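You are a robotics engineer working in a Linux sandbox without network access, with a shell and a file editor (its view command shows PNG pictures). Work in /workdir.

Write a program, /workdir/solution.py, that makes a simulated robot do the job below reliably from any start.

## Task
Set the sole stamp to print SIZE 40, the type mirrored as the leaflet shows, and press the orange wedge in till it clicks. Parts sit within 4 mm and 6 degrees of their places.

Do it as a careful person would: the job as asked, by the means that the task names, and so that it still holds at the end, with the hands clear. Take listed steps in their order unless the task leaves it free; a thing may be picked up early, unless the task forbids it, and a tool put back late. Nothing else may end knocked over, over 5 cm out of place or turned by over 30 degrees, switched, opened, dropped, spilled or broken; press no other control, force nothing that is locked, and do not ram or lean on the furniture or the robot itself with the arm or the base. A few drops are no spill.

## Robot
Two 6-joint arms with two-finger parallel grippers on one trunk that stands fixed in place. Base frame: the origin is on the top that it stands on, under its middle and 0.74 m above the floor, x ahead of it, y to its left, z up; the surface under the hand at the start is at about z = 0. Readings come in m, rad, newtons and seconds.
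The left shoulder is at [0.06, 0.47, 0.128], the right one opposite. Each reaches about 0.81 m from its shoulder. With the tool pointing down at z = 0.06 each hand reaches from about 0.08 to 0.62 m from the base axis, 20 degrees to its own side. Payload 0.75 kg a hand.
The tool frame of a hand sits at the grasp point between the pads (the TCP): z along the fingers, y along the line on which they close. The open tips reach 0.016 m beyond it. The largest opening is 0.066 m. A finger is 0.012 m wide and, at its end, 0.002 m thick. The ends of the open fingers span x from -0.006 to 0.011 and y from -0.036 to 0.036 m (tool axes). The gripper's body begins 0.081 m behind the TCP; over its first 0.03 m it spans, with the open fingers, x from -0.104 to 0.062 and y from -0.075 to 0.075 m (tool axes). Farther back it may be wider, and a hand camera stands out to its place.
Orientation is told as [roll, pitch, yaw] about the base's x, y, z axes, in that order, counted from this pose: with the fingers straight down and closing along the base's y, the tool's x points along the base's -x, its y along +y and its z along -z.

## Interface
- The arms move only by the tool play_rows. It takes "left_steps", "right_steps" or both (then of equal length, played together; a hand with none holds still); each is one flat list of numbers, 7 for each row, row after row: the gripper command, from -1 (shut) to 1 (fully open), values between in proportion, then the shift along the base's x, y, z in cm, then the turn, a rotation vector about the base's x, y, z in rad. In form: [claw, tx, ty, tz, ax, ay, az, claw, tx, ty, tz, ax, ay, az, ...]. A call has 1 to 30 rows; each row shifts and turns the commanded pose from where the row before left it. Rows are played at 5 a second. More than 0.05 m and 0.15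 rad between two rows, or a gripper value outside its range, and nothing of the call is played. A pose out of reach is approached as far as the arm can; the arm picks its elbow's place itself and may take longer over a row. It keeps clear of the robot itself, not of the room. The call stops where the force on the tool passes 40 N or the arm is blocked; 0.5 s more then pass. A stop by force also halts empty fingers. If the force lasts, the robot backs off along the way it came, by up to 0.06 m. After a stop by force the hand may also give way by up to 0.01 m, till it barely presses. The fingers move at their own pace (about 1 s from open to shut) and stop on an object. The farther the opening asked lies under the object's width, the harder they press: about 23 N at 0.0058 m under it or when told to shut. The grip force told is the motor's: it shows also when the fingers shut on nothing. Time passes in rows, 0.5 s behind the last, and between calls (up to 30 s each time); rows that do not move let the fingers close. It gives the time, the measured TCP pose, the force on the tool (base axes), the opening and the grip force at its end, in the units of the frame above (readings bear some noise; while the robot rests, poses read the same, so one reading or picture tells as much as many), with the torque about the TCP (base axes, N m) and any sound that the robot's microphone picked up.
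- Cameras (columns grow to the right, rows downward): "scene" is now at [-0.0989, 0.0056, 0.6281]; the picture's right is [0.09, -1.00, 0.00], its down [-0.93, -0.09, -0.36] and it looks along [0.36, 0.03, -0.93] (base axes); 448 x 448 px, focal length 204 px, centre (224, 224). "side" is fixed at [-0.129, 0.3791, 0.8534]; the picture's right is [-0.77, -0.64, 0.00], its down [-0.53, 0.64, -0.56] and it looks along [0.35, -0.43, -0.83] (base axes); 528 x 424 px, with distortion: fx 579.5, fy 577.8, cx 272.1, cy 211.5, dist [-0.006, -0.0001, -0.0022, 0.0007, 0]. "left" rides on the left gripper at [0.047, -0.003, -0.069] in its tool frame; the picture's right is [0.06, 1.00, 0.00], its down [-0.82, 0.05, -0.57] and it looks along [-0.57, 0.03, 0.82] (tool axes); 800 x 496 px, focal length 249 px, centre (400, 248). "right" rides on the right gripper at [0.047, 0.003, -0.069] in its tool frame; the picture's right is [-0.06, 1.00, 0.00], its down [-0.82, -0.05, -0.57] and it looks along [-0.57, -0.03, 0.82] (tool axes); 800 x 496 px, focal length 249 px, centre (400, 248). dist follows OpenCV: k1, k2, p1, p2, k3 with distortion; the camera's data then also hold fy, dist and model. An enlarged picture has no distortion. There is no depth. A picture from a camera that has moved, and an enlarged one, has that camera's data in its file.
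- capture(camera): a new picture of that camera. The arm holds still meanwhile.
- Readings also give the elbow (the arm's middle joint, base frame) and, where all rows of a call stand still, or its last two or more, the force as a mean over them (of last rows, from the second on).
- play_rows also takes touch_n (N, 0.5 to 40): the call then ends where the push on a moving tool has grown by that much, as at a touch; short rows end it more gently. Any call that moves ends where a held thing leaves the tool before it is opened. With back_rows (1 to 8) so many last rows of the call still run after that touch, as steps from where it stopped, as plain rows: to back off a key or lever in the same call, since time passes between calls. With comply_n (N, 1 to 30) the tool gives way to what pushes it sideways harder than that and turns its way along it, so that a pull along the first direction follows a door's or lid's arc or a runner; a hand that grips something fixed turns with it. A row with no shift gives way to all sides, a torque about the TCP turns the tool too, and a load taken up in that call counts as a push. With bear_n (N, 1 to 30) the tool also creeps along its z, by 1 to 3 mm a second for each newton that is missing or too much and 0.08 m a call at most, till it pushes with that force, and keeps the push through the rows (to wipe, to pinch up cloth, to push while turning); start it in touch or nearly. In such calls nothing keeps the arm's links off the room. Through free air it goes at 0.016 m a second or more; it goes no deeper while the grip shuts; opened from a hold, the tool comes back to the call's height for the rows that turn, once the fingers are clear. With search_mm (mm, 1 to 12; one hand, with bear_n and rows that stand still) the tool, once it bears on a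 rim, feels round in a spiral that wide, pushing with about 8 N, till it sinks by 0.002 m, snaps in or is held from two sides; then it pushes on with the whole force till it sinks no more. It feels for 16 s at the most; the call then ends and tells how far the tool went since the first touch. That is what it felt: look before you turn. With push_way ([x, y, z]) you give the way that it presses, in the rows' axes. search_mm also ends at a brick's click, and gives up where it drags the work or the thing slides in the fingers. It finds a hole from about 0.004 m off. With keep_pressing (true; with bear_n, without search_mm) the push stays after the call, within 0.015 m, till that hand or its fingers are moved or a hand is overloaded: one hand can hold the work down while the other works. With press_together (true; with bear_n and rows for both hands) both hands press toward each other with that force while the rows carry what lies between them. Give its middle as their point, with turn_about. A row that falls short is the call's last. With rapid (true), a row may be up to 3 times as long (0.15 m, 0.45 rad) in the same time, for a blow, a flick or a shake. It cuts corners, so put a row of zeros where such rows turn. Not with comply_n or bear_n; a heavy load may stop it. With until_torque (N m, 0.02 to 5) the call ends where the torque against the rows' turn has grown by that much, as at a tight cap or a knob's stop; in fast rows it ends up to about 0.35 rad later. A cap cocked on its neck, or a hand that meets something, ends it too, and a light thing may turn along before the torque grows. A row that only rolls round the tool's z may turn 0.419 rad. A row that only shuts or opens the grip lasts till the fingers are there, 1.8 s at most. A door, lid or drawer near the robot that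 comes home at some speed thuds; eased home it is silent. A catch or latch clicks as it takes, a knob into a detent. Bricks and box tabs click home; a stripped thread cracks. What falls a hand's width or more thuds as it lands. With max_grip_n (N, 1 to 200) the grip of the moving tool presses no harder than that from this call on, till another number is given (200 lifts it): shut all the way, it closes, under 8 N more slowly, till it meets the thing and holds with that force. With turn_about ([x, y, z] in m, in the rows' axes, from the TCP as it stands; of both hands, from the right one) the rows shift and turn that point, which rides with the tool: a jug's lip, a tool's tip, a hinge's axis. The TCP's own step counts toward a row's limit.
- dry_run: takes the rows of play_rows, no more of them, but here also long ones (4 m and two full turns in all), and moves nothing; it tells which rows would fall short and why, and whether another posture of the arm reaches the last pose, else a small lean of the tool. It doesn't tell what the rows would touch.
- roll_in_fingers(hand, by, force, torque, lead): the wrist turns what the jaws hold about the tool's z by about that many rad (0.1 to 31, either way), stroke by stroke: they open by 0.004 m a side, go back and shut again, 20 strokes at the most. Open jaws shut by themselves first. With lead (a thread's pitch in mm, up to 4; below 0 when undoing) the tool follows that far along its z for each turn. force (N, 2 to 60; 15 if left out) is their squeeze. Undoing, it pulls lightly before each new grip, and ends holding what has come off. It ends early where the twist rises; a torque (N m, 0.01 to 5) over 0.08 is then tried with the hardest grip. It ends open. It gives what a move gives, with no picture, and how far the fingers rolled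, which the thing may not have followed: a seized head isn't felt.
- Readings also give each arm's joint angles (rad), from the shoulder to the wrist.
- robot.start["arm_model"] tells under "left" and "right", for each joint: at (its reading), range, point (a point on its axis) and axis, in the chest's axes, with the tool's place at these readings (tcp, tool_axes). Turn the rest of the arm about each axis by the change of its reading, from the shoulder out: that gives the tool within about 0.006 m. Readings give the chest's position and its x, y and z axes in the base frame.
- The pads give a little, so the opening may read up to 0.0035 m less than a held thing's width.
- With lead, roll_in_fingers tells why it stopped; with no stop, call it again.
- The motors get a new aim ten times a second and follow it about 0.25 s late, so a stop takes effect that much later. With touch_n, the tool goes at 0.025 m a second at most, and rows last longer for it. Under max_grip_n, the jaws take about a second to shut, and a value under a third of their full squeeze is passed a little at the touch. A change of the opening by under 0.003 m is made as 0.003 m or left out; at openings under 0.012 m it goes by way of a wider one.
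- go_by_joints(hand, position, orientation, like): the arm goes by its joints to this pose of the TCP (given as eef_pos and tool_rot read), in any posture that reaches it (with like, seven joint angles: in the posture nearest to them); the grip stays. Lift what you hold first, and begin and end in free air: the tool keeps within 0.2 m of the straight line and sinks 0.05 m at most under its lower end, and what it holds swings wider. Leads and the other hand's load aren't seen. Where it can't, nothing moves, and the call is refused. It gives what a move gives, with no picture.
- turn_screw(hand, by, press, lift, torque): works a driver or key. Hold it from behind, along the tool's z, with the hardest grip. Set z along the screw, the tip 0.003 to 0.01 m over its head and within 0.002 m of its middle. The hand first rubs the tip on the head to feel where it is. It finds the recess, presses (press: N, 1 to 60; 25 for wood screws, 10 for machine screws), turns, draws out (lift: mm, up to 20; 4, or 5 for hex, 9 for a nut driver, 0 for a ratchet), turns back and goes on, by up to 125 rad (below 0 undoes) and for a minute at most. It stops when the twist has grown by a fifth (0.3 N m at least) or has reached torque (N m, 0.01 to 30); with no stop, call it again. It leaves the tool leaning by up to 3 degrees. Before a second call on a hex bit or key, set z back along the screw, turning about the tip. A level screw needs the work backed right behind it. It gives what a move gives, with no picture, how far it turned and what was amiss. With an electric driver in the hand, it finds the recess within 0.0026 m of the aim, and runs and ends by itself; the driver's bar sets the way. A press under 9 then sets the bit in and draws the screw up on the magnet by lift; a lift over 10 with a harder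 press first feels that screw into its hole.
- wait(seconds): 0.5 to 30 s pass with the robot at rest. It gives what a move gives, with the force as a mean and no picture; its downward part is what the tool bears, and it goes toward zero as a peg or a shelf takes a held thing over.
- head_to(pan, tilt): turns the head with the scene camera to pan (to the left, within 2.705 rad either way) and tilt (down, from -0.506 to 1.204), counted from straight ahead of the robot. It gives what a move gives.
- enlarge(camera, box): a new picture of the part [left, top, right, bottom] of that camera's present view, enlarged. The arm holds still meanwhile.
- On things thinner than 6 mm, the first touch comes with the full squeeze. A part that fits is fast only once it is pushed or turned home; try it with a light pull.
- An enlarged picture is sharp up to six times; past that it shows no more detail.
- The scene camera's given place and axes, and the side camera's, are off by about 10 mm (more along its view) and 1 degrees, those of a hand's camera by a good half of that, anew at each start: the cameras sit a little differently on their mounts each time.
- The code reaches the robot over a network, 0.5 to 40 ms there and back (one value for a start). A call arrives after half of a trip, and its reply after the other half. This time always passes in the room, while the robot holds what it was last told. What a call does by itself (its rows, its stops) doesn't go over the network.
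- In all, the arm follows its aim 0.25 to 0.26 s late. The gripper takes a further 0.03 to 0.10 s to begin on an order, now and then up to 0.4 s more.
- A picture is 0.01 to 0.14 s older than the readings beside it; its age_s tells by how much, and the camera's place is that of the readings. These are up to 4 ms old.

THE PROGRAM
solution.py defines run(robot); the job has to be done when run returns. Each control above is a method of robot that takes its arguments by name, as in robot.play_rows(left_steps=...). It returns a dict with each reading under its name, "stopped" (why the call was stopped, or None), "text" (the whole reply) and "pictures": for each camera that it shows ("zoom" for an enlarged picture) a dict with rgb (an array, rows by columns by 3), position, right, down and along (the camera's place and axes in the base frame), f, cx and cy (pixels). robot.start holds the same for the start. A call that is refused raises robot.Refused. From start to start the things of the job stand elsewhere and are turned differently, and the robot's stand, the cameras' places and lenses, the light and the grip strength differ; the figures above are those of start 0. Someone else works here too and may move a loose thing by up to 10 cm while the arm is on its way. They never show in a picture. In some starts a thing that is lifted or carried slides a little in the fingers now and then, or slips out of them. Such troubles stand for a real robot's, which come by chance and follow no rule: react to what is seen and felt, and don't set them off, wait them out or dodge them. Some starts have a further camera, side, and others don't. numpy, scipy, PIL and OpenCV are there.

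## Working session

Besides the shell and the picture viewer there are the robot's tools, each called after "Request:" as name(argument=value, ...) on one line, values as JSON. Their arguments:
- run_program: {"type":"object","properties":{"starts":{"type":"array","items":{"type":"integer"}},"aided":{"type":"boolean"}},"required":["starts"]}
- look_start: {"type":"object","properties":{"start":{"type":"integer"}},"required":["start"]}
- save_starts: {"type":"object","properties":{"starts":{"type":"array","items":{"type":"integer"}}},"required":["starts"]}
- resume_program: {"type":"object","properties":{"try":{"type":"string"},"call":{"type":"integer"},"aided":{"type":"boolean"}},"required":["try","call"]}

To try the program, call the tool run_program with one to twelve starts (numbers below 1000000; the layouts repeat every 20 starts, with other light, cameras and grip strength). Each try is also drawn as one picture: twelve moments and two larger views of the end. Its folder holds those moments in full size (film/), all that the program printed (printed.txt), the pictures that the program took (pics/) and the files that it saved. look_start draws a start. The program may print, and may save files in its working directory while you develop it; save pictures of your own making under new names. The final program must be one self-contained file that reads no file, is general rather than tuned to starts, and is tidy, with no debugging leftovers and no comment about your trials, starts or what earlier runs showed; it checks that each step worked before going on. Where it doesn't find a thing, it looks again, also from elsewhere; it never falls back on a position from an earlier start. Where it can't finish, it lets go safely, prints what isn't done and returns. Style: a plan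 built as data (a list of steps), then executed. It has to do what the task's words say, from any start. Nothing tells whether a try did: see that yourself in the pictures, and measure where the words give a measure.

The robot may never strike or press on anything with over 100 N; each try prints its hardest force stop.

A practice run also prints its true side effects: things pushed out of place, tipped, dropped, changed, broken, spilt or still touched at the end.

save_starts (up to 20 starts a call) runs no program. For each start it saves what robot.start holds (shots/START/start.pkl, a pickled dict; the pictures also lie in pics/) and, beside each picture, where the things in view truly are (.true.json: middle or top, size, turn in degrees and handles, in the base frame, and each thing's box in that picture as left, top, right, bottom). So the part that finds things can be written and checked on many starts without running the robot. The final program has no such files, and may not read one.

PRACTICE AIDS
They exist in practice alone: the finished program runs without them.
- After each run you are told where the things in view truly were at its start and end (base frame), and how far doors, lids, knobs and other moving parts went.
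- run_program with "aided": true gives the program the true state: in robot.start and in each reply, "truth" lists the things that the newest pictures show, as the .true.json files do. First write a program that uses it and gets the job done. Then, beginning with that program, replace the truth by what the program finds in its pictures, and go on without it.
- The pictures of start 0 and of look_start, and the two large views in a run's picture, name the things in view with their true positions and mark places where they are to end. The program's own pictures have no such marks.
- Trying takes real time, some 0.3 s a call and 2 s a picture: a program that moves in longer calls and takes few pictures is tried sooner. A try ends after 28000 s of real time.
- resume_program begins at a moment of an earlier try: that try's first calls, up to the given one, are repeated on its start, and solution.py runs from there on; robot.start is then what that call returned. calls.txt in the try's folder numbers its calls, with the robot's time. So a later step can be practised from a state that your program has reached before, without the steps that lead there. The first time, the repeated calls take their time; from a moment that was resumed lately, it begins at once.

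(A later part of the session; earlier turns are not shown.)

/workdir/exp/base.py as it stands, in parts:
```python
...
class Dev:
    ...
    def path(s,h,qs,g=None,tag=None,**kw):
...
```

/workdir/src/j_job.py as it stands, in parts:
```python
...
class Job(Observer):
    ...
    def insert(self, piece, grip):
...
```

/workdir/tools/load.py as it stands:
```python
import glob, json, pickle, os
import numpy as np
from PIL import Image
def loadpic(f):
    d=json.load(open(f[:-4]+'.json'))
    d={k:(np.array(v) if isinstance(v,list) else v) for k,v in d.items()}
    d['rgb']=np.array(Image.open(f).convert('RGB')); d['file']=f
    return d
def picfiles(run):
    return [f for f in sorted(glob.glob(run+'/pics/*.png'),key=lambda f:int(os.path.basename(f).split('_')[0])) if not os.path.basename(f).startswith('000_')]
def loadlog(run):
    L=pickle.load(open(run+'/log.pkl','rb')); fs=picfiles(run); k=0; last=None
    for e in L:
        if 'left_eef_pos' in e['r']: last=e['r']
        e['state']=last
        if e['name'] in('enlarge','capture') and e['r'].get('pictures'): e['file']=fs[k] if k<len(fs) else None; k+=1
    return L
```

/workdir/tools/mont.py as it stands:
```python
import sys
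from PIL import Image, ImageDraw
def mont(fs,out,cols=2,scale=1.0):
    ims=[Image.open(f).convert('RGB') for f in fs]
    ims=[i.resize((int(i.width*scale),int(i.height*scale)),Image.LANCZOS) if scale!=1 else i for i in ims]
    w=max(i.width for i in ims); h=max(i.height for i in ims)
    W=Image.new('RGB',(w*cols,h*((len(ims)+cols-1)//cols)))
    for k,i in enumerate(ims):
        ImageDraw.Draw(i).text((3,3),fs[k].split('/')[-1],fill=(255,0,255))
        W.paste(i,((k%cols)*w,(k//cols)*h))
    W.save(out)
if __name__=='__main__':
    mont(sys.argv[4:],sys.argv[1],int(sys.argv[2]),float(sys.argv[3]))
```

Request:
run_program(starts=[6], aided=true)

```text
start 6: the program ran to its end; ended at 177 s after 59 calls; force stops 0; side effects: none; picture: runs/008_start6/film.png
truly, at the start (base frame, m): type holder middle [0.288, 0.008, 0.014], turned 84.0 degrees; letter z type middle [0.224, -0.147, 0.009], turned 2.0 degrees; letter s type middle [0.419, -0.254, 0.021], turned 34.0 degrees; letter e type middle [0.402, -0.3, 0.021], turned 148.0 degrees; letter i type middle [0.341, -0.164, 0.021], turned -93.0 degrees; figure four type middle [0.357, 0.336, 0.01], turned 144.0 degrees; figure nought type middle [0.417, 0.214, 0.021], turned 142.0 degrees; type spacer middle [0.369, 0.356, 0.012], turned 100.0 degrees; lock wedge middle [0.27, 0.205, 0.016], turned 177.0 degrees; figure seven type middle [0.377, 0.22, 0.021], turned -90.0 degrees; figure board middle [0.335, 0.22, 0.004], turned -90.0 degrees; letter l type middle [0.305, -0.22, 0.021], turned -90.0 degrees; letter r type middle [0.377, -0.22, 0.021], turned -90.0 degrees; figure three type middle [0.305, 0.274, 0.021], turned -90.0 degrees; letter board middle [0.335, -0.22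, 0.004], turned -90.0 degrees; stamp leaflet middle [0.609, 0.026, 0.133], turned -88.0 degrees
truly, at the end (base frame, m): type holder middle [0.288, 0.008, 0.014], turned 84.0 degrees; letter z type middle [0.224, -0.147, 0.009], turned 2.0 degrees; letter s type middle [0.419, -0.254, 0.021], turned 34.0 degrees; letter e type middle [0.402, -0.3, 0.021], turned 148.0 degrees; letter i type middle [0.341, -0.164, 0.021], turned -93.0 degrees; figure four type middle [0.357, 0.336, 0.01], turned 144.0 degrees; figure nought type middle [0.298, -0.041, 0.029], turned -96.0 degrees; type spacer middle [0.369, 0.356, 0.012], turned 100.0 degrees; lock wedge middle [0.27, 0.205, 0.016], turned 177.0 degrees; letter l type middle [0.305, -0.22, 0.021], turned -90.0 degrees; letter board middle [0.335, -0.22, 0.004], turned -90.0 degrees; letter r type middle [0.377, -0.22, 0.021], turned -90.0 degrees; figure board middle [0.335, 0.22, 0.004], turned -90.0 degrees; figure seven type middle [0.377, 0.22, 0.021], turned -90.0 degrees; stamp leaflet middle [0.609, 0.026, 0.133], turned -88.0 degrees; figure three type middle [0.305, 0.274, 0.021], turned -90.0 degrees

  File "solution.py", line 1781, in set_part
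    (self.insert if grip.into_slot else self.set_down)(piece, grip)
    ~~~~~~~~~~~~~~~~~~~~~~~~~~~~~~~~~~~~~~~~~~~~~~~~~~^^^^^^^^^^^^^
  File "solution.py", line 1866, in insert
    arm.settle(slot_pose(entry, 5 * MM) @ hold, 0.8 * MM, 2.5 * MM, 4)
    ~~~~~~~~~~^^^^^^^^^^^^^^^^^^^^^^^^^^^^^^^^^^^^^^^^^^^^^^^^^^^^^^^^
  File "solution.py", line 1912, in g
    r=f(self,*a,**k)
  File "solution.py", line 800, in settle
    self.glide(goal)
    ~~~~~~~~~~^^^^^^
  File "solution.py", line 1912, in g
    r=f(self,*a,**k)
  File "solution.py", line 792, in glide
    self.follow(path + path[-1:], free)
    ~~~~~~~~~~~^^^^^^^^^^^^^^^^^^^^^^^^
  File "solution.py", line 771, in follow
    self.play([self.frames(aim)[1] for aim in aims])
    ~~~~~~~~~^^^^^^^^^^^^^^^^^^^^^^^^^^^^^^^^^^^^^^^
  File "solution.py", line 1912, in g
    r=f(self,*a,**k)
  File "solution.py", line 755, in play
    raise Trouble(f"the {self.side} arm stopped: {self.reply['stopped']}")
<run_path>.Trouble: the left arm stopped: stopped in row 1 (left hand): the held thing left the tool; the commanded pose is now the measured one
Traceback (most recent call last):
  File "solution.py", line 1947, in run
    job.set_part(name); print(name,'set',len(robot.log),round(_time.process_time()-t0))
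    ~~~~~~~~~~~~^^^^^^
  File "solution.py", line 1781, in set_part
    (self.insert if grip.into_slot else self.set_down)(piece, grip)
    ~~~~~~~~~~~~~~~~~~~~~~~~~~~~~~~~~~~~~~~~~~~~~~~~~~^^^^^^^^^^^^^
  File "solution.py", line 1866, in insert
    arm.settle(slot_pose(entry, 5 * MM) @ hold, 0.8 * MM, 2.5 * MM, 4)
    ~~~~~~~~~~^^^^^^^^^^^^^^^^^^^^^^^^^^^^^^^^^^^^^^^^^^^^^^^^^^^^^^^^
  File "solution.py", line 1912, in g
    r=f(self,*a,**k)
  File "solution.py", line 800, in settle
    self.glide(goal)
    ~~~~~~~~~~^^^^^^
  File "solution.py", line 1912, in g
    r=f(self,*a,**k)
  File "solution.py", line 792, in glide
    self.follow(path + path[-1:], free)
    ~~~~~~~~~~~^^^^^^^^^^^^^^^^^^^^^^^^
  File "solution.py", line 771, in follow
    self.play([self.frames(aim)[1] for aim in aims])
    ~~~~~~~~~^^^^^^^^^^^^^^^^^^^^^^^^^^^^^^^^^^^^^^^
  File "solution.py", line 1912, in g
    r=f(self,*a,**k)
  File "solution.py", line 755, in play
    raise Trouble(f"the {self.side} arm stopped: {self.reply['stopped']}")
<run_path>.Trouble: the left arm stopped: stopped in row 1 (left hand): the held thing left the tool; the commanded pose is now the measured one
```

```bash
cd /workdir && wc -l src/*.py; cat runs/008_start6/trace.txt; tail -12 runs/008_start6/calls.txt | cut -c1-250; ls runs/008_start6/pics | tail -8
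```

```text
  183 src/a_geometry.py
  191 src/b_models.py
  240 src/c_edges.py
  219 src/d_arm.py
   65 src/e_landmarks.py
  191 src/f_pieces.py
  177 src/g_world.py
  241 src/h_planner.py
  234 src/i_looking.py
  138 src/j_job.py
 1879 total
[5] sight head Holder 0.91 1.00 [0. 0. 0. 0. 0. 0.]
[5] sight head Board 0.79 1.00 [0. 0. 0. 0. 0. 0.]
[5] sight head Board 0.76 1.00 [0. 0. 0. 0. 0. 0.] chi 1.2
[6]   gap 42.8 asked 43 force 0.0
[7] sight left fingers 0.98 0.99 [ 2.2 -0.4  4.9 -4.6  0.9  0.7] chi 1.2
[10] sight left Board 0.90 0.89 [-10.1   6.8  -2.4  27.6  -2.1   0.2] chi 1.3
[14] sight left Board 0.93 0.92 [-0.8  1.9  0.   9.8  2.   0.3] chi 1.3
[16] sight left Holder 0.88 1.00 [-2.4  0.2  2.2  1.9 -8.1  0.7] chi 1.3
[19] sight left Holder 0.92 0.98 [  0.4   0.4   0.9   0.6 -19.7   3.7] chi 2.1
[22] sight left Holder 0.84 0.93 [ 0.2  0.1 -0.4  4.5 -0.2 -0.5] chi 2.2
[23]   gap 42.8 asked 43 force 0.0
[24] sight right fingers 0.98 0.97 [ 2.1  7.9  2.5  6.   4.7 10.3] chi 2.2
[28] sight right Board 0.92 0.91 [ 1.1  1.  -2.1 -7.2  2.  34.8] chi 2.2
[32] sight right Board 0.90 0.84 [ 0.9  0.8  0.   6.2 -4.8  0.9] chi 2.2
[34] sight right Holder 0.83 0.94 [-0.5  0.7  1.9  9.3 -8.1 -5.5] chi 2.2
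[37] sight right Holder 0.91 1.00 [  0.1   0.1   0.4  -2.3 -19.2   2.7] chi 2.2
[39] sight right Holder 0.92 1.00 [-0.1  0.5  0.1 -5.  -9.8  1.7] chi 2.2
[39] errors [ 12.   -1.  -10.8 -30.4  -9.6  22.7  11.5  -2.8   2.2   0.3   4.9  -2.3   0.1   1.6]
[39] errors [-11.   -3.6  -8.1   7.5   5.1  18.1  12.1  -2.2   2.4  -7.2   2.7   3.2  -3.4   9.1]
[39] errors [-8.5  0.8  0.   9.6 -0.1 -5. ]
[39] holder [306.8   5.4  26. ] up[0 0 1] lean0.0 hd83.9
[45]   survey Z [ 227.5 -148.8    5.4] up[1 0 0] lean0.6 hd-78.4 Z:x+1=0.73 E:x-1=0.44 S:x+1=0.37 True
[45]   survey R [ 380.3 -221.9   19.9] up[0 0 1] lean1.1 hd-90.7 R:z+1=0.85 R:z+1=0.84 R:y-1=0.51 True
[45]   survey S [ 422.6 -256.    20. ] up[0 0 1] lean0.8 hd34.1 S:z+1=0.84 0:z+1=0.43 Z:y+1=0.43 True
[45]   survey E [ 405.5 -302.    20.2] up[0 0 1] lean0.7 hd147.3 E:z+1=0.80 L:z+1=0.58 3:x-1=0.38 True
[45]   survey L [ 307.3 -221.    20.8] up[0 0 1] lean0.9 hd-90.4 L:z+1=0.87 L:z-1=0.49 L:z-1=0.49 True
[45]   survey I [ 344.1 -165.5   20.5] up[0 0 1] lean0.7 hd86.1 I:z+1=0.79 I:z+1=0.79 7:z+1=0.43 True
[45]   survey 3 [309.8 272.8  19.7] up[0 0 1] lean1.0 hd-90.5 3:z+1=0.90 3:z+1=0.61 3:z-1=0.47 True
[45]   survey 4 [362.9 334.9   7.6] up[-1  0  0] lean0.6 hd-21.9 4:x-1=0.90 4:x+1=0.90 4:x-1=0.90 True
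[45]   survey 0 [422.2 212.5  20.1] up[0 0 1] lean1.0 hd141.1 0:z+1=0.89 0:y+1=0.45 S:y+1=0.38 True
[45]   survey 7 [381.4 218.4  20.7] up[0 0 1] lean1.4 hd-90.2 7:z+1=0.87 7:y+1=0.54 7:y-1=0.54 True
[45]   survey wedge [274.3 203.6  15.1] up[-1  0  0] lean0.6 hd153.2 wedge:x-1=0.93 wedge:z+1=0.43 wedge:x+1=0.43 True
[45]   survey spacer [373.5 354.1  11.3] up[0 0 1] lean0.2 hd100.2 spacer:z+1=0.94 spacer:y-1=0.90 spacer:y+1=0.79 False
[45] PLAN 0 left slot pitch 1 tip [0. 0. 3.] open 36 cost 0.2
[47] examined 0 [422.4 212.4  20.4] up[0 0 1] lean0.3 hd141.6 0:z+1=0.78 0:z-1=-0.09 S:z+1=-0.10 moved [ 0.2 -0.2  0.3 -6.3 18.3  8.9] 
[50]   settled [-0.7  0.9  0.1  0.8  6.4  4. ]
[51]   contact glide miss [-1.   0.5  0.  -1.   2.9  4.5] F [ 1.1 -0.8  2.8]
[51]   settled [-1.   0.5  0.  -1.   2.9  4.5]
[52]   gap 21.2 asked 0 force 30.0
[56]   load [-0.5  0.1 -0.6 -8.6  3.6 -2. ] gap 21.2
[56]   holder moved [ 0.2  0.2 -0.6  3.3 -1.   2.1]
[59] TROUBLE the left arm stopped: stopped in row 1 (left hand): the held thing left the tool; the commanded pose is now the measured one
48 157.9 s play_rows
49 158.8 s play_rows
50 159.7 s play_rows
51 161.5 s play_rows
52 162.6 s play_rows
53 165.3 s play_rows
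54 171.9 s play_rows
55 173.3 s play_rows
56 173.3 s enlarge
57 175.3 s play_rows
58 176.3 s play_rows
59 177.1 s play_rows
059_zoom.json
059_zoom.png
061_zoom.json
061_zoom.png
064_zoom.json
064_zoom.png
074_zoom.json
074_zoom.png
```

```bash
cd /workdir && cat > tools/calls.py <<'E'
import sys; sys.path.insert(0,'/workdir/tools')
from load import *
L=loadlog(sys.argv[1]); np.set_printoptions(precision=1,suppress=True,linewidth=200)
for e in L[int(sys.argv[2]):int(sys.argv[3])+1]:
    r=e['r']; k=[k for k in e['kw'] if k.endswith('_steps')]
    if k:
        h=k[0][:-6]; rows=np.array(e['kw'][k[0]]).reshape(-1,7)
        print(e['n'],h,len(rows),'rows g%.2f'%rows[0,0],'sum',rows[:,1:4].sum(0)*10,'pos',1000*np.array(r[h+'_eef_pos']),'gap %.1f'%(1000*r[h+'_finger_gap']),r[h+'_grip_force'],'F',np.array(r[h+'_ft_force']),'t',r['clock'],r['stopped'] or '',{k:v for k,v in r.items() if 'sound' in k} or '')
    else: print(e['n'],e['name'],e.get('file'))
if len(sys.argv)>4: print(L[int(sys.argv[3])]['r']['text'],L[int(sys.argv[3])]['r'].keys())
E
python3 tools/calls.py runs/008_start6 50 59 t; ls runs/008_start6/film; python3 tools/mont.py /tmp/a.png 2 0.9 runs/008_start6/pics/064_zoom.png runs/008_start6/pics/074_zoom.png
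```

```text
50 left 2 rows g0.09 sum [-5.4 -2.4  1.1] pos [420.8 214.1  55.6] gap 36.0 0.1 F [ 6.5 -3.9 -1.5] t 159.7  
51 left 6 rows g0.09 sum [ -1.    0.1 -26.3] pos [420.3 213.7  38.5] gap 36.0 0.1 F [ 1.1 -0.8  2.8] t 161.5  
52 left 2 rows g-1.00 sum [0. 0. 0.] pos [420.1 213.7  37.8] gap 21.2 30.0 F [1.3 0.6 4.9] t 162.6  
53 left 11 rows g-1.00 sum [ 4.4  1.2 67.6] pos [419.4 213.7  89.6] gap 21.2 30.2 F [ 1.1 -0.7 -5.2] t 165.3  
54 left 30 rows g-1.00 sum [-117.  -245.6   -0.6] pos [309.1 -29.3  96.8] gap 21.2 30.0 F [-6.5 13.7 -3.2] t 171.9  
55 left 4 rows g-1.00 sum [-8.7 -7.3 -0.6] pos [300.7 -36.7  96.1] gap 21.2 29.5 F [-5.7 14.8 -3.2] t 173.3  
56 enlarge runs/008_start6/pics/074_zoom.png
57 left 7 rows g-1.00 sum [ -1.3  -0.6 -38.4] pos [298.8 -39.4  62.1] gap 21.2 30.2 F [0.1 0.8 1.5] t 175.3  
58 left 2 rows g-1.00 sum [ 7.6  3.2 12.3] pos [301.6 -36.7  61.8] gap 13.7 0.1 F [  3.8 -10.8   0.8] t 176.3  
59 left 2 rows g-1.00 sum [-7.7 -3.7  0.2] pos [301.3 -36.9  61.9] gap 0.0 23.3 F [ 0.4 -1.4 -0.5] t 177.1 stopped in row 1 (left hand): the held thing left the tool; the commanded pose is now the measured one 
clock: 177.1
left_eef_pos: [0.3013, -0.0369, 0.0619]
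left_tool_rot: [-0.024, -0.035, 1.471]
left_ft_force: [0.4, -1.4, -0.5]
left_ft_torque: [-0.09, -0.09, -0.01]
left_finger_gap: 0.0
left_grip_force: 23.3
left_joint angles: [1.14, 0.853, 0.0, 0.78, -0.038, 1.524, 2.613]
left_elbow: [0.1711, 0.229, 0.2801]
right_eef_pos: [0.216, -0.4242, 0.274]
right_tool_rot: [-0.012, 0.007, 0.026]
right_ft_force: [-0.3, 0.9, 0.7]
right_ft_torque: [-0.01, -0.01, -0.05]
right_finger_gap: 0.0659
right_grip_force: 0.1
right_joint angles: [0.297, -0.627, 0.0, 1.97, -0.009, 1.808, 0.267]
right_elbow: [-0.0619, -0.507, 0.4059]
left joints allow a turn about the tool's z of: [5.585, -0.349]
chest position: [0.0, -0.0001, 0.128]
chest axes: [[1.0, 0.0, 0.0], [0.0, 1.0, 0.0], [0.0, 0.0, 1.0]]
head pan, tilt: [-0.002, 0.998]
stopped in row 1 (left hand): the held thing left the tool; the commanded pose is now the measured one dict_keys(['stopped', 'text', 'clock', 'left_eef_pos', 'left_tool_rot', 'left_ft_force', 'left_ft_torque', 'left_finger_gap', 'left_grip_force', 'left_joint angles', 'left_elbow', 'right_eef_pos', 'right_tool_rot', 'right_ft_force', 'right_ft_torque', 'right_finger_gap', 'right_grip_force', 'right_joint angles', 'right_elbow', "left joints allow a turn about the tool's z of", 'chest position', 'chest axes', 'head pan, tilt', 'stopped in row 1 (left hand)', 'truth', 'pictures'])
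00_0s.png
01_10s.png
02_34s.png
03_47s.png
04_63s.png
05_85s.png
06_93s.png
07_106s.png
08_122s.png
09_144s.png
10_165s.png
11_177s.png
```

View /tmp/a.png

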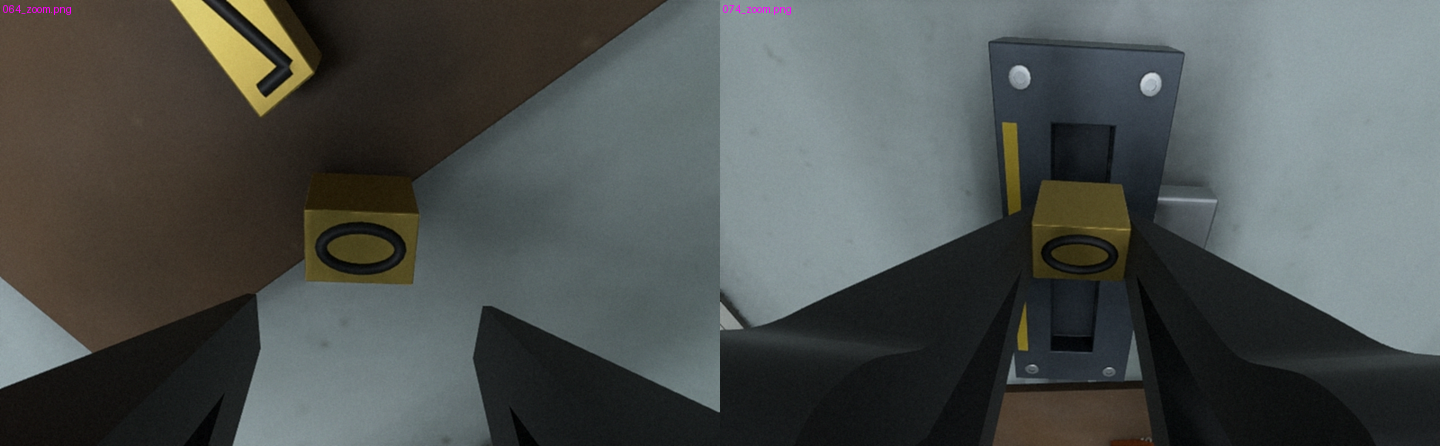

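```bash
cd /workdir && wc -l src/* && cat src/a_geometry.py src/b_models.py
```

```text
  183 src/a_geometry.py
  191 src/b_models.py
  240 src/c_edges.py
  219 src/d_arm.py
   65 src/e_landmarks.py
  191 src/f_pieces.py
  177 src/g_world.py
  241 src/h_planner.py
  234 src/i_looking.py
  138 src/j_job.py
 1879 total
import itertools
from dataclasses import dataclass, replace

import cv2
import numpy as np
from scipy.optimize import least_squares, linear_sum_assignment
from scipy.spatial import ConvexHull
from scipy.spatial.transform import Rotation

MM = 0.001
DEG = np.pi / 180
X, Y, Z = np.eye(3)


# ---------------------------------------------------------------- rigid poses

def rot(vector):
    return cv2.Rodrigues(np.asarray(vector, float))[0]


def rotvec(R):
    cosine = (R[0, 0] + R[1, 1] + R[2, 2] - 1) / 2
    if cosine < -0.9:
        return Rotation.from_matrix(R[:3, :3]).as_rotvec()
    sines = np.array([R[2, 1] - R[1, 2], R[0, 2] - R[2, 0], R[1, 0] - R[0, 1]]) / 2
    return unit(sines) * np.arctan2(norm(sines), cosine)


def pose(R=None, p=(0, 0, 0)):
    T = np.eye(4)
    if R is not None:
        T[:3, :3] = R
    T[:3, 3] = p
    return T


def level_pose(x, y, z, yaw):
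    return pose(rot(Z * yaw), (x, y, z))


def heading(T):
    return float(np.arctan2(T[1, 0], T[0, 0]))


def inv(T):
    return pose(T[:3, :3].T, -T[:3, :3].T @ T[:3, 3])


def apply(T, points):
    return np.asarray(points) @ T[:3, :3].T + T[:3, 3]


def nudged(T, change):
    """T turned about its own origin by change[3:] and shifted by change[:3]."""
    return pose(rot(change[3:]) @ T[:3, :3], T[:3, 3] + change[:3])


def shifted(T, shift):
    return pose(T[:3, :3], T[:3, 3] + shift)


def difference(A, B):
    """The change for which nudged(B, change) is A."""
    return np.r_[A[:3, 3] - B[:3, 3], rotvec(A[:3, :3] @ B[:3, :3].T)]


def norm(v):
    return float(np.linalg.norm(v))


def unit(v):
    return v / np.maximum(np.linalg.norm(v, axis=-1, keepdims=True), 1e-12)


def angle(a, b):
    return float(np.arccos(np.clip(unit(a) @ unit(b), -1, 1)))


def wrap(a):
    return (a + np.pi) % (2 * np.pi) - np.pi


def turn_onto(a, b):
    """The shortest rotation that takes direction a to direction b."""
    return rot(unit(np.cross(a, b)) * angle(a, b))


def box_corners(low, high):
    return np.array(list(itertools.product(*zip(low, high))), float)


def directions(vectors):
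    """The distinct lines along which these vectors run."""
    kept = []
    for way in unit(vectors):
        if all(abs(way @ other) < 0.9999 for other in kept):
            kept.append(way)
    return np.array(kept)


class Solid:
    """A convex body: its corners, face planes and sharp edges."""

    def __init__(self, points):
        points = np.asarray(points, float)
        hull = ConvexHull(points)
        self.corners = points[hull.vertices]
        self.low, self.high = self.corners.min(axis=0), self.corners.max(axis=0)
        planes = []
        for plane in hull.equations:
            if not any(plane[:3] @ other[:3] > 0.9999 for other in planes):
                planes.append(plane)
        self.planes = np.array(planes)
        on = np.abs(self.heights(self.corners)) < 2e-5
        edges, faces = [], []
        for i, j in itertools.combinations(range(len(self.corners)), 2):
            shared = np.flatnonzero(on[i] & on[j])
            if len(shared) == 2:
                edges.append(self.corners[[i, j]])
                faces.append(shared)
        self.edges, self.edge_faces = np.array(edges), np.array(faces)
        self.normals = directions(self.planes[:, :3])
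        self.ways = directions(self.edges[:, 1] - self.edges[:, 0])

    def heights(self, points):
        return points @ self.planes[:, :3].T + self.planes[:, 3]

    def hides(self, eye, points, margin=0.0):
        """Which points the body, grown by margin, covers as seen from eye."""
        start = self.heights(eye) - margin
        slope = self.heights(points) - margin - start
        with np.errstate(divide="ignore", invalid="ignore"):
            cross = -start / slope
        enter = np.where(slope < 0, cross, -np.inf).max(axis=1)
        leave = np.where(slope >= 0, cross, np.inf).min(axis=1)
        return np.maximum(enter, 0) < np.minimum(leave, 1)


def block(low, high):
    """A box between two corners that are given in mm."""
    return Solid(box_corners(low, high) * MM)


class Placed:
    """A solid at a pose, or swept from there to a second one, that wants a margin round it."""

    def __init__(self, solid, T, margin=0.0, until=None):
        self.corners = apply(T, solid.corners)
        self.normals, self.ways = solid.normals @ T[:3, :3].T, solid.ways @ T[:3, :3].T
        if until is not None:
            way = unit(until[:3, 3] - T[:3, 3])
            self.corners = np.vstack([self.corners, apply(until, solid.corners)])
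            self.normals = np.vstack([self.normals, np.cross(self.ways, way)])
            self.ways = np.vstack([self.ways, way])
        self.margin = margin
        self.low, self.high = self.corners.min(axis=0) - margin, self.corners.max(axis=0) + margin

    def gap(self, other):
        """The widest gap along any separating axis, less both margins."""
        across = np.cross(self.ways[:, None], other.ways[None]).reshape(-1, 3)
        axes = np.vstack([self.normals, other.normals, across])
        axes = unit(axes[np.einsum("ij,ij->i", axes, axes) > 1e-4])
        mine, theirs = self.corners @ axes.T, other.corners @ axes.T
        apart = np.maximum(mine.min(axis=0) - theirs.max(axis=0), theirs.min(axis=0) - mine.max(axis=0))
        return apart.max() - self.margin - other.margin


class Obstacles:
    def __init__(self, bodies):
        self.bodies = list(bodies)
        self.low = np.array([body.low for body in self.bodies])
        self.high = np.array([body.high for body in self.bodies])

    def clearance(self, movers, enough=12 * MM):
        """The least gap between the movers and the obstacles; any value below zero means a clash."""
        least = enough
        for mover in movers:
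            bounds = np.maximum(self.low - mover.high, mover.low - self.high).max(axis=1)
            for k in np.argsort(bounds):
                if bounds[k] >= least or least < 0:
                    break
                least = min(least, mover.gap(self.bodies[k]))
        return least


# ---------------------------------------------------------------- the things of the job
# A model's lines(eye) lists (start, end, outward, cue). The cue weighs the log colour channels
# to a value that falls outward across the edge; it is None where any step will do.

DARK, LIGHT = np.full(3, -0.5), np.full(3, 0.5)
BRASS, ORANGE, BROWN = np.array([-0.5, 1.9, -1.4]), np.array([1.2, -1.2, 0]), np.array([0.8, 0, -0.8])


def rectangle(low, high, height, cue=None):
    """The four edges of a level rectangle."""
    (x0, y0), (x1, y1) = low, high
    corners = np.array([(x0, y0, height), (x1, y0, height), (x1, y1, height), (x0, y1, height)])
    return [(corners[k], corners[(k + 1) % 4], way, cue) for k, way in enumerate((-Y, X, Y, -X))]


def segment_distance(points, starts, ends):
    """Distances (points, segments) in any number of dimensions."""
    way, offset = ends - starts, points[:, None] - starts
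    along = np.clip(np.sum(offset * way, axis=2) / np.maximum(np.sum(way * way, axis=1), 1e-12), 0, 1)
    return np.linalg.norm(offset - along[..., None] * way, axis=2)


class Body(Solid):
    """A convex thing of one colour."""

    def __init__(self, points, cue):
        super().__init__(points)
        self.cue = cue

    def lines(self, eye):
        middles = self.edges.mean(axis=1)
        normals = self.planes[self.edge_faces, :3]
        facing = np.einsum("efc,ec->ef", normals, unit(eye - middles))
        lines = []
        for ends, middle, pair, (one, other) in zip(self.edges, middles, normals, facing):
            if one * other <= 0:
                lines.append((*ends, pair.sum(axis=0), self.cue))
            elif min(one, other) > 0.12 and pair[0] @ pair[1] < 0.9:
                lines.append((*ends, middle, None))
        return lines


class Part(Body):
    """A block about its middle: x runs along the row and z from its tapered foot to its face.

    Sizes are in mm; strokes are the centre lines of the raised glyph, as seen from above.
    """

    STROKE = 1.2 * MM

    def __init__(self, name, width, strokes=(), two_way=False, height=26, taper=2, inset=(1.4, 1.4),
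                 cue=BRASS):
        half = np.array([width, 22, height]) / 2
        foot = box_corners(-half + (*inset, 0), half * (1, 1, -1) - (*inset, 0))
        super().__init__(np.vstack([box_corners(-half + taper * Z, half), foot]) * MM, cue)
        self.name, self.two_way, self.size, self.taper = name, two_way, 2 * half * MM, taper * MM
        self.solids = [block(-half, half)]
        pieces = []
        for stroke in strokes:
            for start, end in itertools.pairwise(np.array([(x, y, half[2] + 0.5) for x, y in stroke])):
                pieces += itertools.pairwise(np.linspace(start, end, int(norm(end - start) / 4) + 2))
        self.strokes = np.array(pieces).reshape(-1, 2, 3) * MM

    def lines(self, eye):
        lines = super().lines(eye)
        sight = unit(eye - self.high * Z)
        if len(self.strokes) and sight[2] > 0.35:
            flat = self.strokes - (self.strokes @ sight)[..., None] * sight
            beside = unit(np.cross(flat[:, 1] - flat[:, 0], sight)) * self.STROKE
            for side in (beside, -beside):
                nearest = segment_distance(flat.mean(axis=1) + side, flat[:, 0], flat[:, 1]).min(axis=1)
                free = nearest > 0.95 * self.STROKE
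                lines += [(*(ends + way), way, DARK) for ends, way in zip(self.strokes[free], side[free])]
        return lines


def half_turned(points):
    """A stroke that goes on as its own image after half a turn."""
    return points + [(-x, -y) for x, y in points[::-1]]


OVAL = [(4.3 * np.sin(a), 7.9 * np.cos(a)) for a in np.linspace(0, 2 * np.pi, 15)]
PARTS = {part.name: part for part in (
    Part("0", 15, [OVAL], True),
    Part("4", 19, [[(-3.5, -8), (-3.5, 8), (6.7, -3.1), (-6.7, -3.1)]]),
    Part("E", 14, [[(-4.1, 8), (4, 8), (4, -8), (-4.1, -8)], [(-2.5, 0), (4, 0)]]),
    Part("Z", 17, [half_turned([(5.6, 8), (-5.6, 8)])], True),
    Part("I", 11, [[(0, 8), (0, -8)], [(-2, 8), (2, 8)], [(-2, -8), (2, -8)]], True),
    Part("S", 16, [half_turned([(-4.2, 5.7), (-2.5, 7.4), (0, 8), (2.6, 7.4), (4.5, 5.4), (4.6, 2.8),
                                (2.2, 0.5)])], True),
    Part("7", 12, [[(3.1, 8), (-3.1, 8), (0.8, -8)]]),
    Part("L", 13, [[(3.7, 8), (3.7, -8), (-3.7, -8)]]),
    Part("R", 18, [[(6.2, -8), (6.2, 8), (0, 8), (-3.2, 7.2), (-5.1, 5.2), (-5.1, 2.8), (-3.2, 0.8),
                    (0, 0), (6.2, 0)], [(0, 0), (-6, -8)]]),
    Part("3", 20, [[(6.4, 5.9), (3.5, 7.5), (0, 7.9), (-3.7, 7.1), (-6, 5.1), (-6.1, 3), (-3.8, 0.8),
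                    (0.7, 0), (-4, -0.9), (-6.3, -3), (-6.2, -5.2), (-3.7, -7.2), (0, -7.9),
                    (3.6, -7.5), (6.7, -5.9)]]),
    Part("spacer", 10, two_way=True, height=23, cue=None),
    Part("wedge", 16, two_way=True, height=34, taper=11, inset=(3.2, 1.2), cue=ORANGE),
)}
ROW = ("0", "4", "spacer", "E", "Z", "I", "S", "wedge")


class Holder:
    """The origin lies in the middle of the slot's mouth; the row runs along x and reads upright to y."""

    height = 26 * MM
    slot = np.array([60.7, 11.75, 13.0]) * MM
    strip = block((-60, -29, 0), (60, -24, 0.5))
    body = Body(box_corners((-85, -32, -26), (85, 32, 0)) * MM, DARK)
    tab = block((-30, 32, -24), (30, 62, -8))
    solids = [block((-85, -32, -26), (85, -11.75, 0)), block((-85, 11.75, -26), (85, 32, 0)),
              block((-85, -12, -26), (-60.7, 12, 0)), block((60.7, -12, -26), (85, 12, 0)),
              block((-61, -12, -26), (61, 12, -13)), tab,
              *(block((x - 4.5, y - 4.5, 0), (x + 4.5, y + 4.5, 2)) for x in (-76, 76) for y in (-22.5, 22.5))]

    def lines(self, eye):
        lines = [line for line in self.body.lines(eye)
                 if not (eye[1] > 0 and max(line[0][2], line[1][2]) < -0.01 and min(line[0][1], line[1][1]) > 0)]
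        lines += rectangle(self.strip.low[:2], self.strip.high[:2], self.strip.high[2], 0.5 * BRASS)
        for start, end, way, _ in rectangle(-self.slot[:2], self.slot[:2], 0):
            lines.append((start, end, way, DARK if unit(eye - start) @ way < -0.05 else None))
        return lines


class Board(Body):
    """The origin lies in the middle of its top."""

    height = 8 * MM

    def __init__(self):
        super().__init__(box_corners((-90, -85, -8), (90, 85, 0)) * MM, BROWN)
        self.solids = [self]


class Leaflet:
    """A sheet that leans back toward y from its foot, in the middle of which the origin lies."""

    height = 0.0
    corners = np.array([(-210, 0, 7), (210, 0, 7), (210, 149, 265), (-210, 149, 265)]) * MM
    solids = [Solid(np.vstack([corners, corners * (1, 1, 0)]))]

    def lines(self, eye):
        return [(self.corners[k - 1], self.corners[k], way, None) for k, way in enumerate((-X, -Y, X, Z))]


class Fingers:
    """The tips of both fingers at one opening, in the tool frame."""

    def __init__(self, gap):
        self.edges = []
        for side in (1, -1):
            near, far = (np.array([x, side * (gap / 2 / MM - 0.15), 15.9]) for x in (9, -1))
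            outer = near + (0, side * 1.57, 0)
            for start, end, outward in ((near, outer, (1, 0, 1)), (near, far, (0, -side, 1)),
                                        (far, far + (-10.8, side * 3, -30), (-1, -0.3 * side, 0)),
                                        (outer, outer + (4.4, side * 9.85, -22), (1, side, 1))):
                self.edges.append((start * MM, end * MM, np.array(outward, float), DARK))

    def lines(self, eye):
        return self.edges


def finger(side):
    """The lower and the upper half of a shut finger."""
    tip, middle = box_corners((-1, 0, 16), (9, 1.7, 16)), box_corners((-12, 0, -14), (15, 15, -14))
    root = np.vstack([box_corners((-31, 0, -45), (28, 29, -45)), box_corners((-24, 0, -78), (22, 29, -78))])
    return [Solid(np.vstack(halves) * (1, side, 1) * MM) for halves in ((tip, middle), (middle, root))]


def slab(outline, half_width):
    """A plate along y with this outline in (x, z); in mm."""
    return Solid(np.array([(x, y, z) for x, z in outline for y in (-half_width, half_width)]) * MM)


HOLDER, BOARD, LEAFLET = Holder(), Board(), Leaflet()
TABLE = block((-2000, -2000, -100), (2000, 2000, 0))
ROBOT = [block((-55, -55, 0), (55, 55, 50)),
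         Solid(np.vstack([box_corners((-30, -30, 0), (30, 30, 0)),
                          box_corners((-150, -60, 650), (-40, 60, 650))]) * MM),
         *(Solid(np.array([(60 + r * np.cos(a), y + r * np.sin(a), z) for a in np.arange(22.5, 360, 45) * DEG
                           for r, z in ((95, 0), (75, 70), (40, 140))]) * MM) for y in (-470, 470))]
FINGERS = {side: finger(side) for side in (1, -1)}
FINGERTIP, TIP_HALF_WIDTH = np.array([4, 0, 16]) * MM, 5 * MM
HAND_BODY = [block((-25, -78, -102), (25, 78, -76)),
             slab([(45, -68), (63, -80), (63, -96), (20, -96), (20, -80)], 15),
             slab([(-100, -97), (-117, -120), (-75, -141), (-30, -136), (-30, -116)], 25),
             block((-42, -42, -235), (42, 42, -100))]
FOREARM = block((-35, -35, 0), (35, 35, 300))
```

```bash
cd /workdir && cat src/d_arm.py
```

```text
# ---------------------------------------------------------------- the arms

class Trouble(Exception):
    """Something did not go as expected; the step that meets it looks again and tries anew."""


def turn(axis, a):
    """A rotation about the y (1) or z (2) axis."""
    c, s = np.cos(a), np.sin(a)
    return np.array([[c, 0, s], [0, 1, 0], [-s, 0, c]] if axis == 1 else [[c, -s, 0], [s, c, 0], [0, 0, 1]])


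FINGERS_DOWN = np.diag([-1.0, 1.0, -1.0])


class Linkage:
    """The geometry of one arm, with the errors of its joint readings and of its camera's mount.

    The joints are: base, shoulder, elbow, forearm roll, wrist pitch, tool roll.
    """

    UPPER_ARM, FOREARM, HAND = np.array([0.05955, 0, 0.3]), 0.3, 0.1997
    LOW = np.array([-2.9, -1.7, 0.55, -2.2, 0.25, -3.0])
    HIGH = np.array([2.9, 1.17, 2.9, 2.2, 2.14, 3.0])
    ERROR_SPREAD = np.r_[0.012, 0.012, 0.012, 0.04, 0.04, 0.04, 0.012, 0.012, [0.006] * 3, [0.012] * 3]

    def __init__(self, shoulder):
        self.shoulder = shoulder
        self.errors = np.zeros(len(self.ERROR_SPREAD))
        self.nominal_mount = np.eye(4)

    def frames(self, q):
        """The poses of the forearm, from the elbow on, and of the tool."""
        upper = turn(2, q[0]) @ turn(1, q[1])
        fore = upper @ turn(1, q[2])
        hand = fore @ turn(2, q[3]) @ turn(1, q[4]) @ turn(2, q[5])
        elbow = self.shoulder + upper @ self.UPPER_ARM
        return pose(fore, elbow), pose(hand, elbow + fore[:, 2] * self.FOREARM + hand[:, 2] * self.HAND)

    def nominal_joints(self, T):
        wrist = T[:3, 3] - T[:3, 2] * self.HAND - self.shoulder
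        length, crank = norm(self.UPPER_ARM), np.arctan2(self.UPPER_ARM[0], self.UPPER_ARM[2])
        cosine = (wrist @ wrist - length ** 2 - self.FOREARM ** 2) / (2 * length * self.FOREARM)
        bend = np.arccos(np.clip(cosine, -1, 1))
        base = np.arctan2(wrist[1], wrist[0])
        lift = (np.arctan2(np.hypot(*wrist[:2]), wrist[2]) - crank
                - np.arctan2(self.FOREARM * np.sin(bend), length + self.FOREARM * np.cos(bend)))
        M = (turn(2, base) @ turn(1, lift + bend + crank)).T @ T[:3, :3]
        return np.array([base, lift, bend + crank, np.arctan2(M[1, 2], M[0, 2]),
                         np.arccos(np.clip(M[2, 2], -1, 1)), np.arctan2(M[2, 1], -M[2, 0])])

    def levers(self, q):
        """How far out the weight hangs from the shoulder and from the elbow."""
        fore = self.FOREARM * np.sin(q[1] + q[2])
        return np.array([1.23 * (turn(1, q[1]) @ self.UPPER_ARM)[0] + fore, fore])

    def misreading(self, q, errors):
        return errors[:6] + np.r_[0, errors[6:8] * self.levers(q), 0, 0, 0]

    def tool(self, q, errors=None):
        """Where the tool truly is when the joints read q."""
        return self.frames(q + self.misreading(q, self.errors if errors is None else errors))[1]

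    def camera(self, q, errors):
        return self.tool(q, errors) @ nudged(self.nominal_mount, errors[8:])

    def joints(self, T, spare=0.0):
        """The readings at which the tool truly is at T, or None if that is not within reach."""
        q = self.nominal_joints(T)
        q = q - self.misreading(q, self.errors)
        return q if np.all(q > self.LOW + spare) and np.all(q < self.HIGH - spare) else None

    def line(self, start, goal, step):
        """The joint readings, row by row, of a straight move of the tool, or None if that is out of reach."""
        change = difference(goal, start)
        count = int(max(norm(change[:3]) / step, norm(change[3:]) / 0.06)) + 1
        path = [self.joints(nudged(start, change * (k + 1) / count), -0.04) for k in range(count)]
        return None if any(q is None for q in path) else path

    def swing(self, start, goal):
        """The joint readings, row by row, of an eased move straight through joint space."""
        for count in itertools.count(int(np.abs(goal - start).max() / 0.11) + 2):
            ease = np.linspace(0, 1, count + 1)
            ease -= 0.1 * np.sin(2 * np.pi * ease)
            path = [start + (goal - start) * share for share in ease]
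            steps = [difference(b, a) for a, b in itertools.pairwise(map(self.tool, path))]
            if all(norm(step[:3]) < 0.03 and norm(step[3:]) < 0.11 for step in steps):
                return path[1:]


def finger_solids(T, gap):
    return [(solid, shifted(T, T[:3, 1] * side * gap / 2)) for side in FINGERS for solid in FINGERS[side]]


class Arm(Linkage):
    """Moves one arm, leading each joint's aim by its sag and its friction, and takes its pictures."""

    WIDEST = 66 * MM
    SLACK = np.array([4.7, 11.0, 8.0, 1.5, 3.0, 6.5]) * 1e-3
    STILL = np.array([0.8, 1.2, 1.2, 2.5, 2.5, 3.0]) * 1e-3
    SCATTER = np.array([1.2, 2.5, 3.0, 2.0, 5.0, 2.0]) * 1e-3

    def __init__(self, robot, side):
        start = robot.start
        super().__init__(np.array(start["chest position"]) + start["arm_model"][side]["point"][1])
        self.robot, self.side = robot, side
        self.home = pose(FINGERS_DOWN, self.shoulder * (1, 0.9, 0) + (0.16, 0, 0.28))
        self.read(start)
        self.nominal_mount = inv(self.frames(self.q)[1]) @ camera_pose(start["pictures"][side])
        self.opening = self.WIDEST
        self.aim = self.frames(self.q - self.sag(self.q))[1]
        self.lag = np.column_stack([np.zeros(6), self.SLACK])
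        self.lag_variance = np.array([np.diag([0.01, 0.3 * slack]) ** 2 for slack in self.SLACK])

    def read(self, reply):
        R = Rotation.from_euler("xyz", reply[self.side + "_tool_rot"]).as_matrix() @ FINGERS_DOWN
        self.q = self.nominal_joints(pose(R, reply[self.side + "_eef_pos"]))
        self.gap = reply[self.side + "_finger_gap"]
        self.reply = reply

    @property
    def T(self):
        return self.tool(self.q)

    def sag(self, q):
        return np.r_[0, (0.043, 0.022) * self.levers(q), 0, 0, 0]

    def play(self, aims, **options):
        """Command these tool poses, one to a row."""
        for first in range(0, len(aims), 30):
            rows = []
            for aim in aims[first:first + 30]:
                step = difference(aim, self.aim)
                rows += [2 * self.opening / self.WIDEST - 1, *(100 * step[:3]), *step[3:]]
                self.aim = aim
            self.read(self.robot.play_rows(**{self.side + "_steps": [float(v) for v in rows]}, **options))
            if self.reply["stopped"]:
                self.forget_aim()
                raise Trouble(f"the {self.side} arm stopped: {self.reply['stopped']}")

    def forget_aim(self):
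        """After a stop the commanded pose is known only to lie near the one that is read."""
        self.aim = self.frames(self.q - self.sag(self.q))[1]
        self.lag[:, 0] = 0
        self.lag_variance[:, 0, 0] += 0.02 ** 2

    def follow(self, path, free=True):
        """Go through these joint readings; in free air, learn from the end how the joints lag."""
        start, reached, sense, aims = self.q, self.q, np.zeros(6), []
        for q in path:
            moves = np.abs(q - reached) > np.where(sense * (q - reached) > 0, 0, self.STILL)
            sense = np.where(moves, np.sign(q - reached), sense)
            reached = np.where(moves, q, reached)
            aims.append(reached - self.sag(q) + self.lag[:, 0] + self.lag[:, 1] * sense)
        self.play([self.frames(aim)[1] for aim in aims])
        if free:
            self.learn(aims[-1] + self.sag(self.q) - self.q, sense, self.q - start)

    def learn(self, lags, sense, moved):
        """A Kalman step for each joint: it lags by a bias plus its slack in the way that it went."""
        self.lag_variance[:, 0, 0] += (0.012 * min(norm(moved), 1)) ** 2 + 0.0005 ** 2
        for j, (lag, P) in enumerate(zip(self.lag, self.lag_variance)):
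            H = np.array([1, sense[j]])
            surprise = lags[j] - H @ lag
            if sense[j] and (moved[j] * sense[j] > 2 * self.STILL[j] or surprise * sense[j] > 0):
                gain = P @ H / (H @ P @ H + self.SCATTER[j] ** 2)
                lag += gain * surprise
                P -= np.outer(gain, H @ P)
        self.lag[:, 1] = np.clip(self.lag[:, 1], 0.3 * self.SLACK, 2.2 * self.SLACK)

    def glide(self, goal, step=6 * MM, free=True):
        """Move the tool along a straight line."""
        path = self.line(self.T, goal, step)
        if path is None:
            raise Trouble(f"the {self.side} arm cannot reach along its way")
        self.follow(path + path[-1:], free)

    def settle(self, goal, sideways=1 * MM, upward=1.5 * MM, tries=3):
        """Glide to a pose, and again while the tool is farther from it than this."""
        for _ in range(tries):
            miss = self.miss(goal)
            if norm(miss[:2]) < sideways and abs(miss[2]) < upward and norm(miss[3:]) < 1.5 * DEG:
                break
            self.glide(goal)

    def miss(self, goal):
        return difference(self.T @ pose(p=FINGERTIP), goal @ pose(p=FINGERTIP))

    def open_to(self, opening):
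        self.opening = min(opening, self.WIDEST)
        self.play([self.aim] * 2)

    def look(self, point, zoom):
        """A picture of the hand's camera, enlarged round a point, with the fingers as its covers."""
        covers = [(solid, T, 0.7 * MM) for solid, T in finger_solids(self.T, self.gap)]
        return enlarged(self.robot, self.side, self.robot.start["pictures"][self.side],
                        self.camera(self.q, self.errors), point, zoom, covers)


class Head:
    """The scene camera, turned to the work, with the errors of its given pose."""

    ERROR_SPREAD = np.r_[[0.012] * 3, [1 * DEG] * 3]
    q = None

    def __init__(self, robot):
        self.robot = robot
        robot.head_to(pan=0.0, tilt=1.0)
        self.lens = robot.capture(camera="scene")["pictures"]["scene"]
        self.errors = np.zeros(6)

    def camera(self, q, errors):
        return nudged(camera_pose(self.lens), errors)

    def look(self, point, half_angle):
        zoom = np.clip(np.shape(self.lens["rgb"])[0] / (2 * half_angle * self.lens["f"]), 1, 6)
        return enlarged(self.robot, "scene", self.lens, self.camera(None, self.errors), point, zoom)
```

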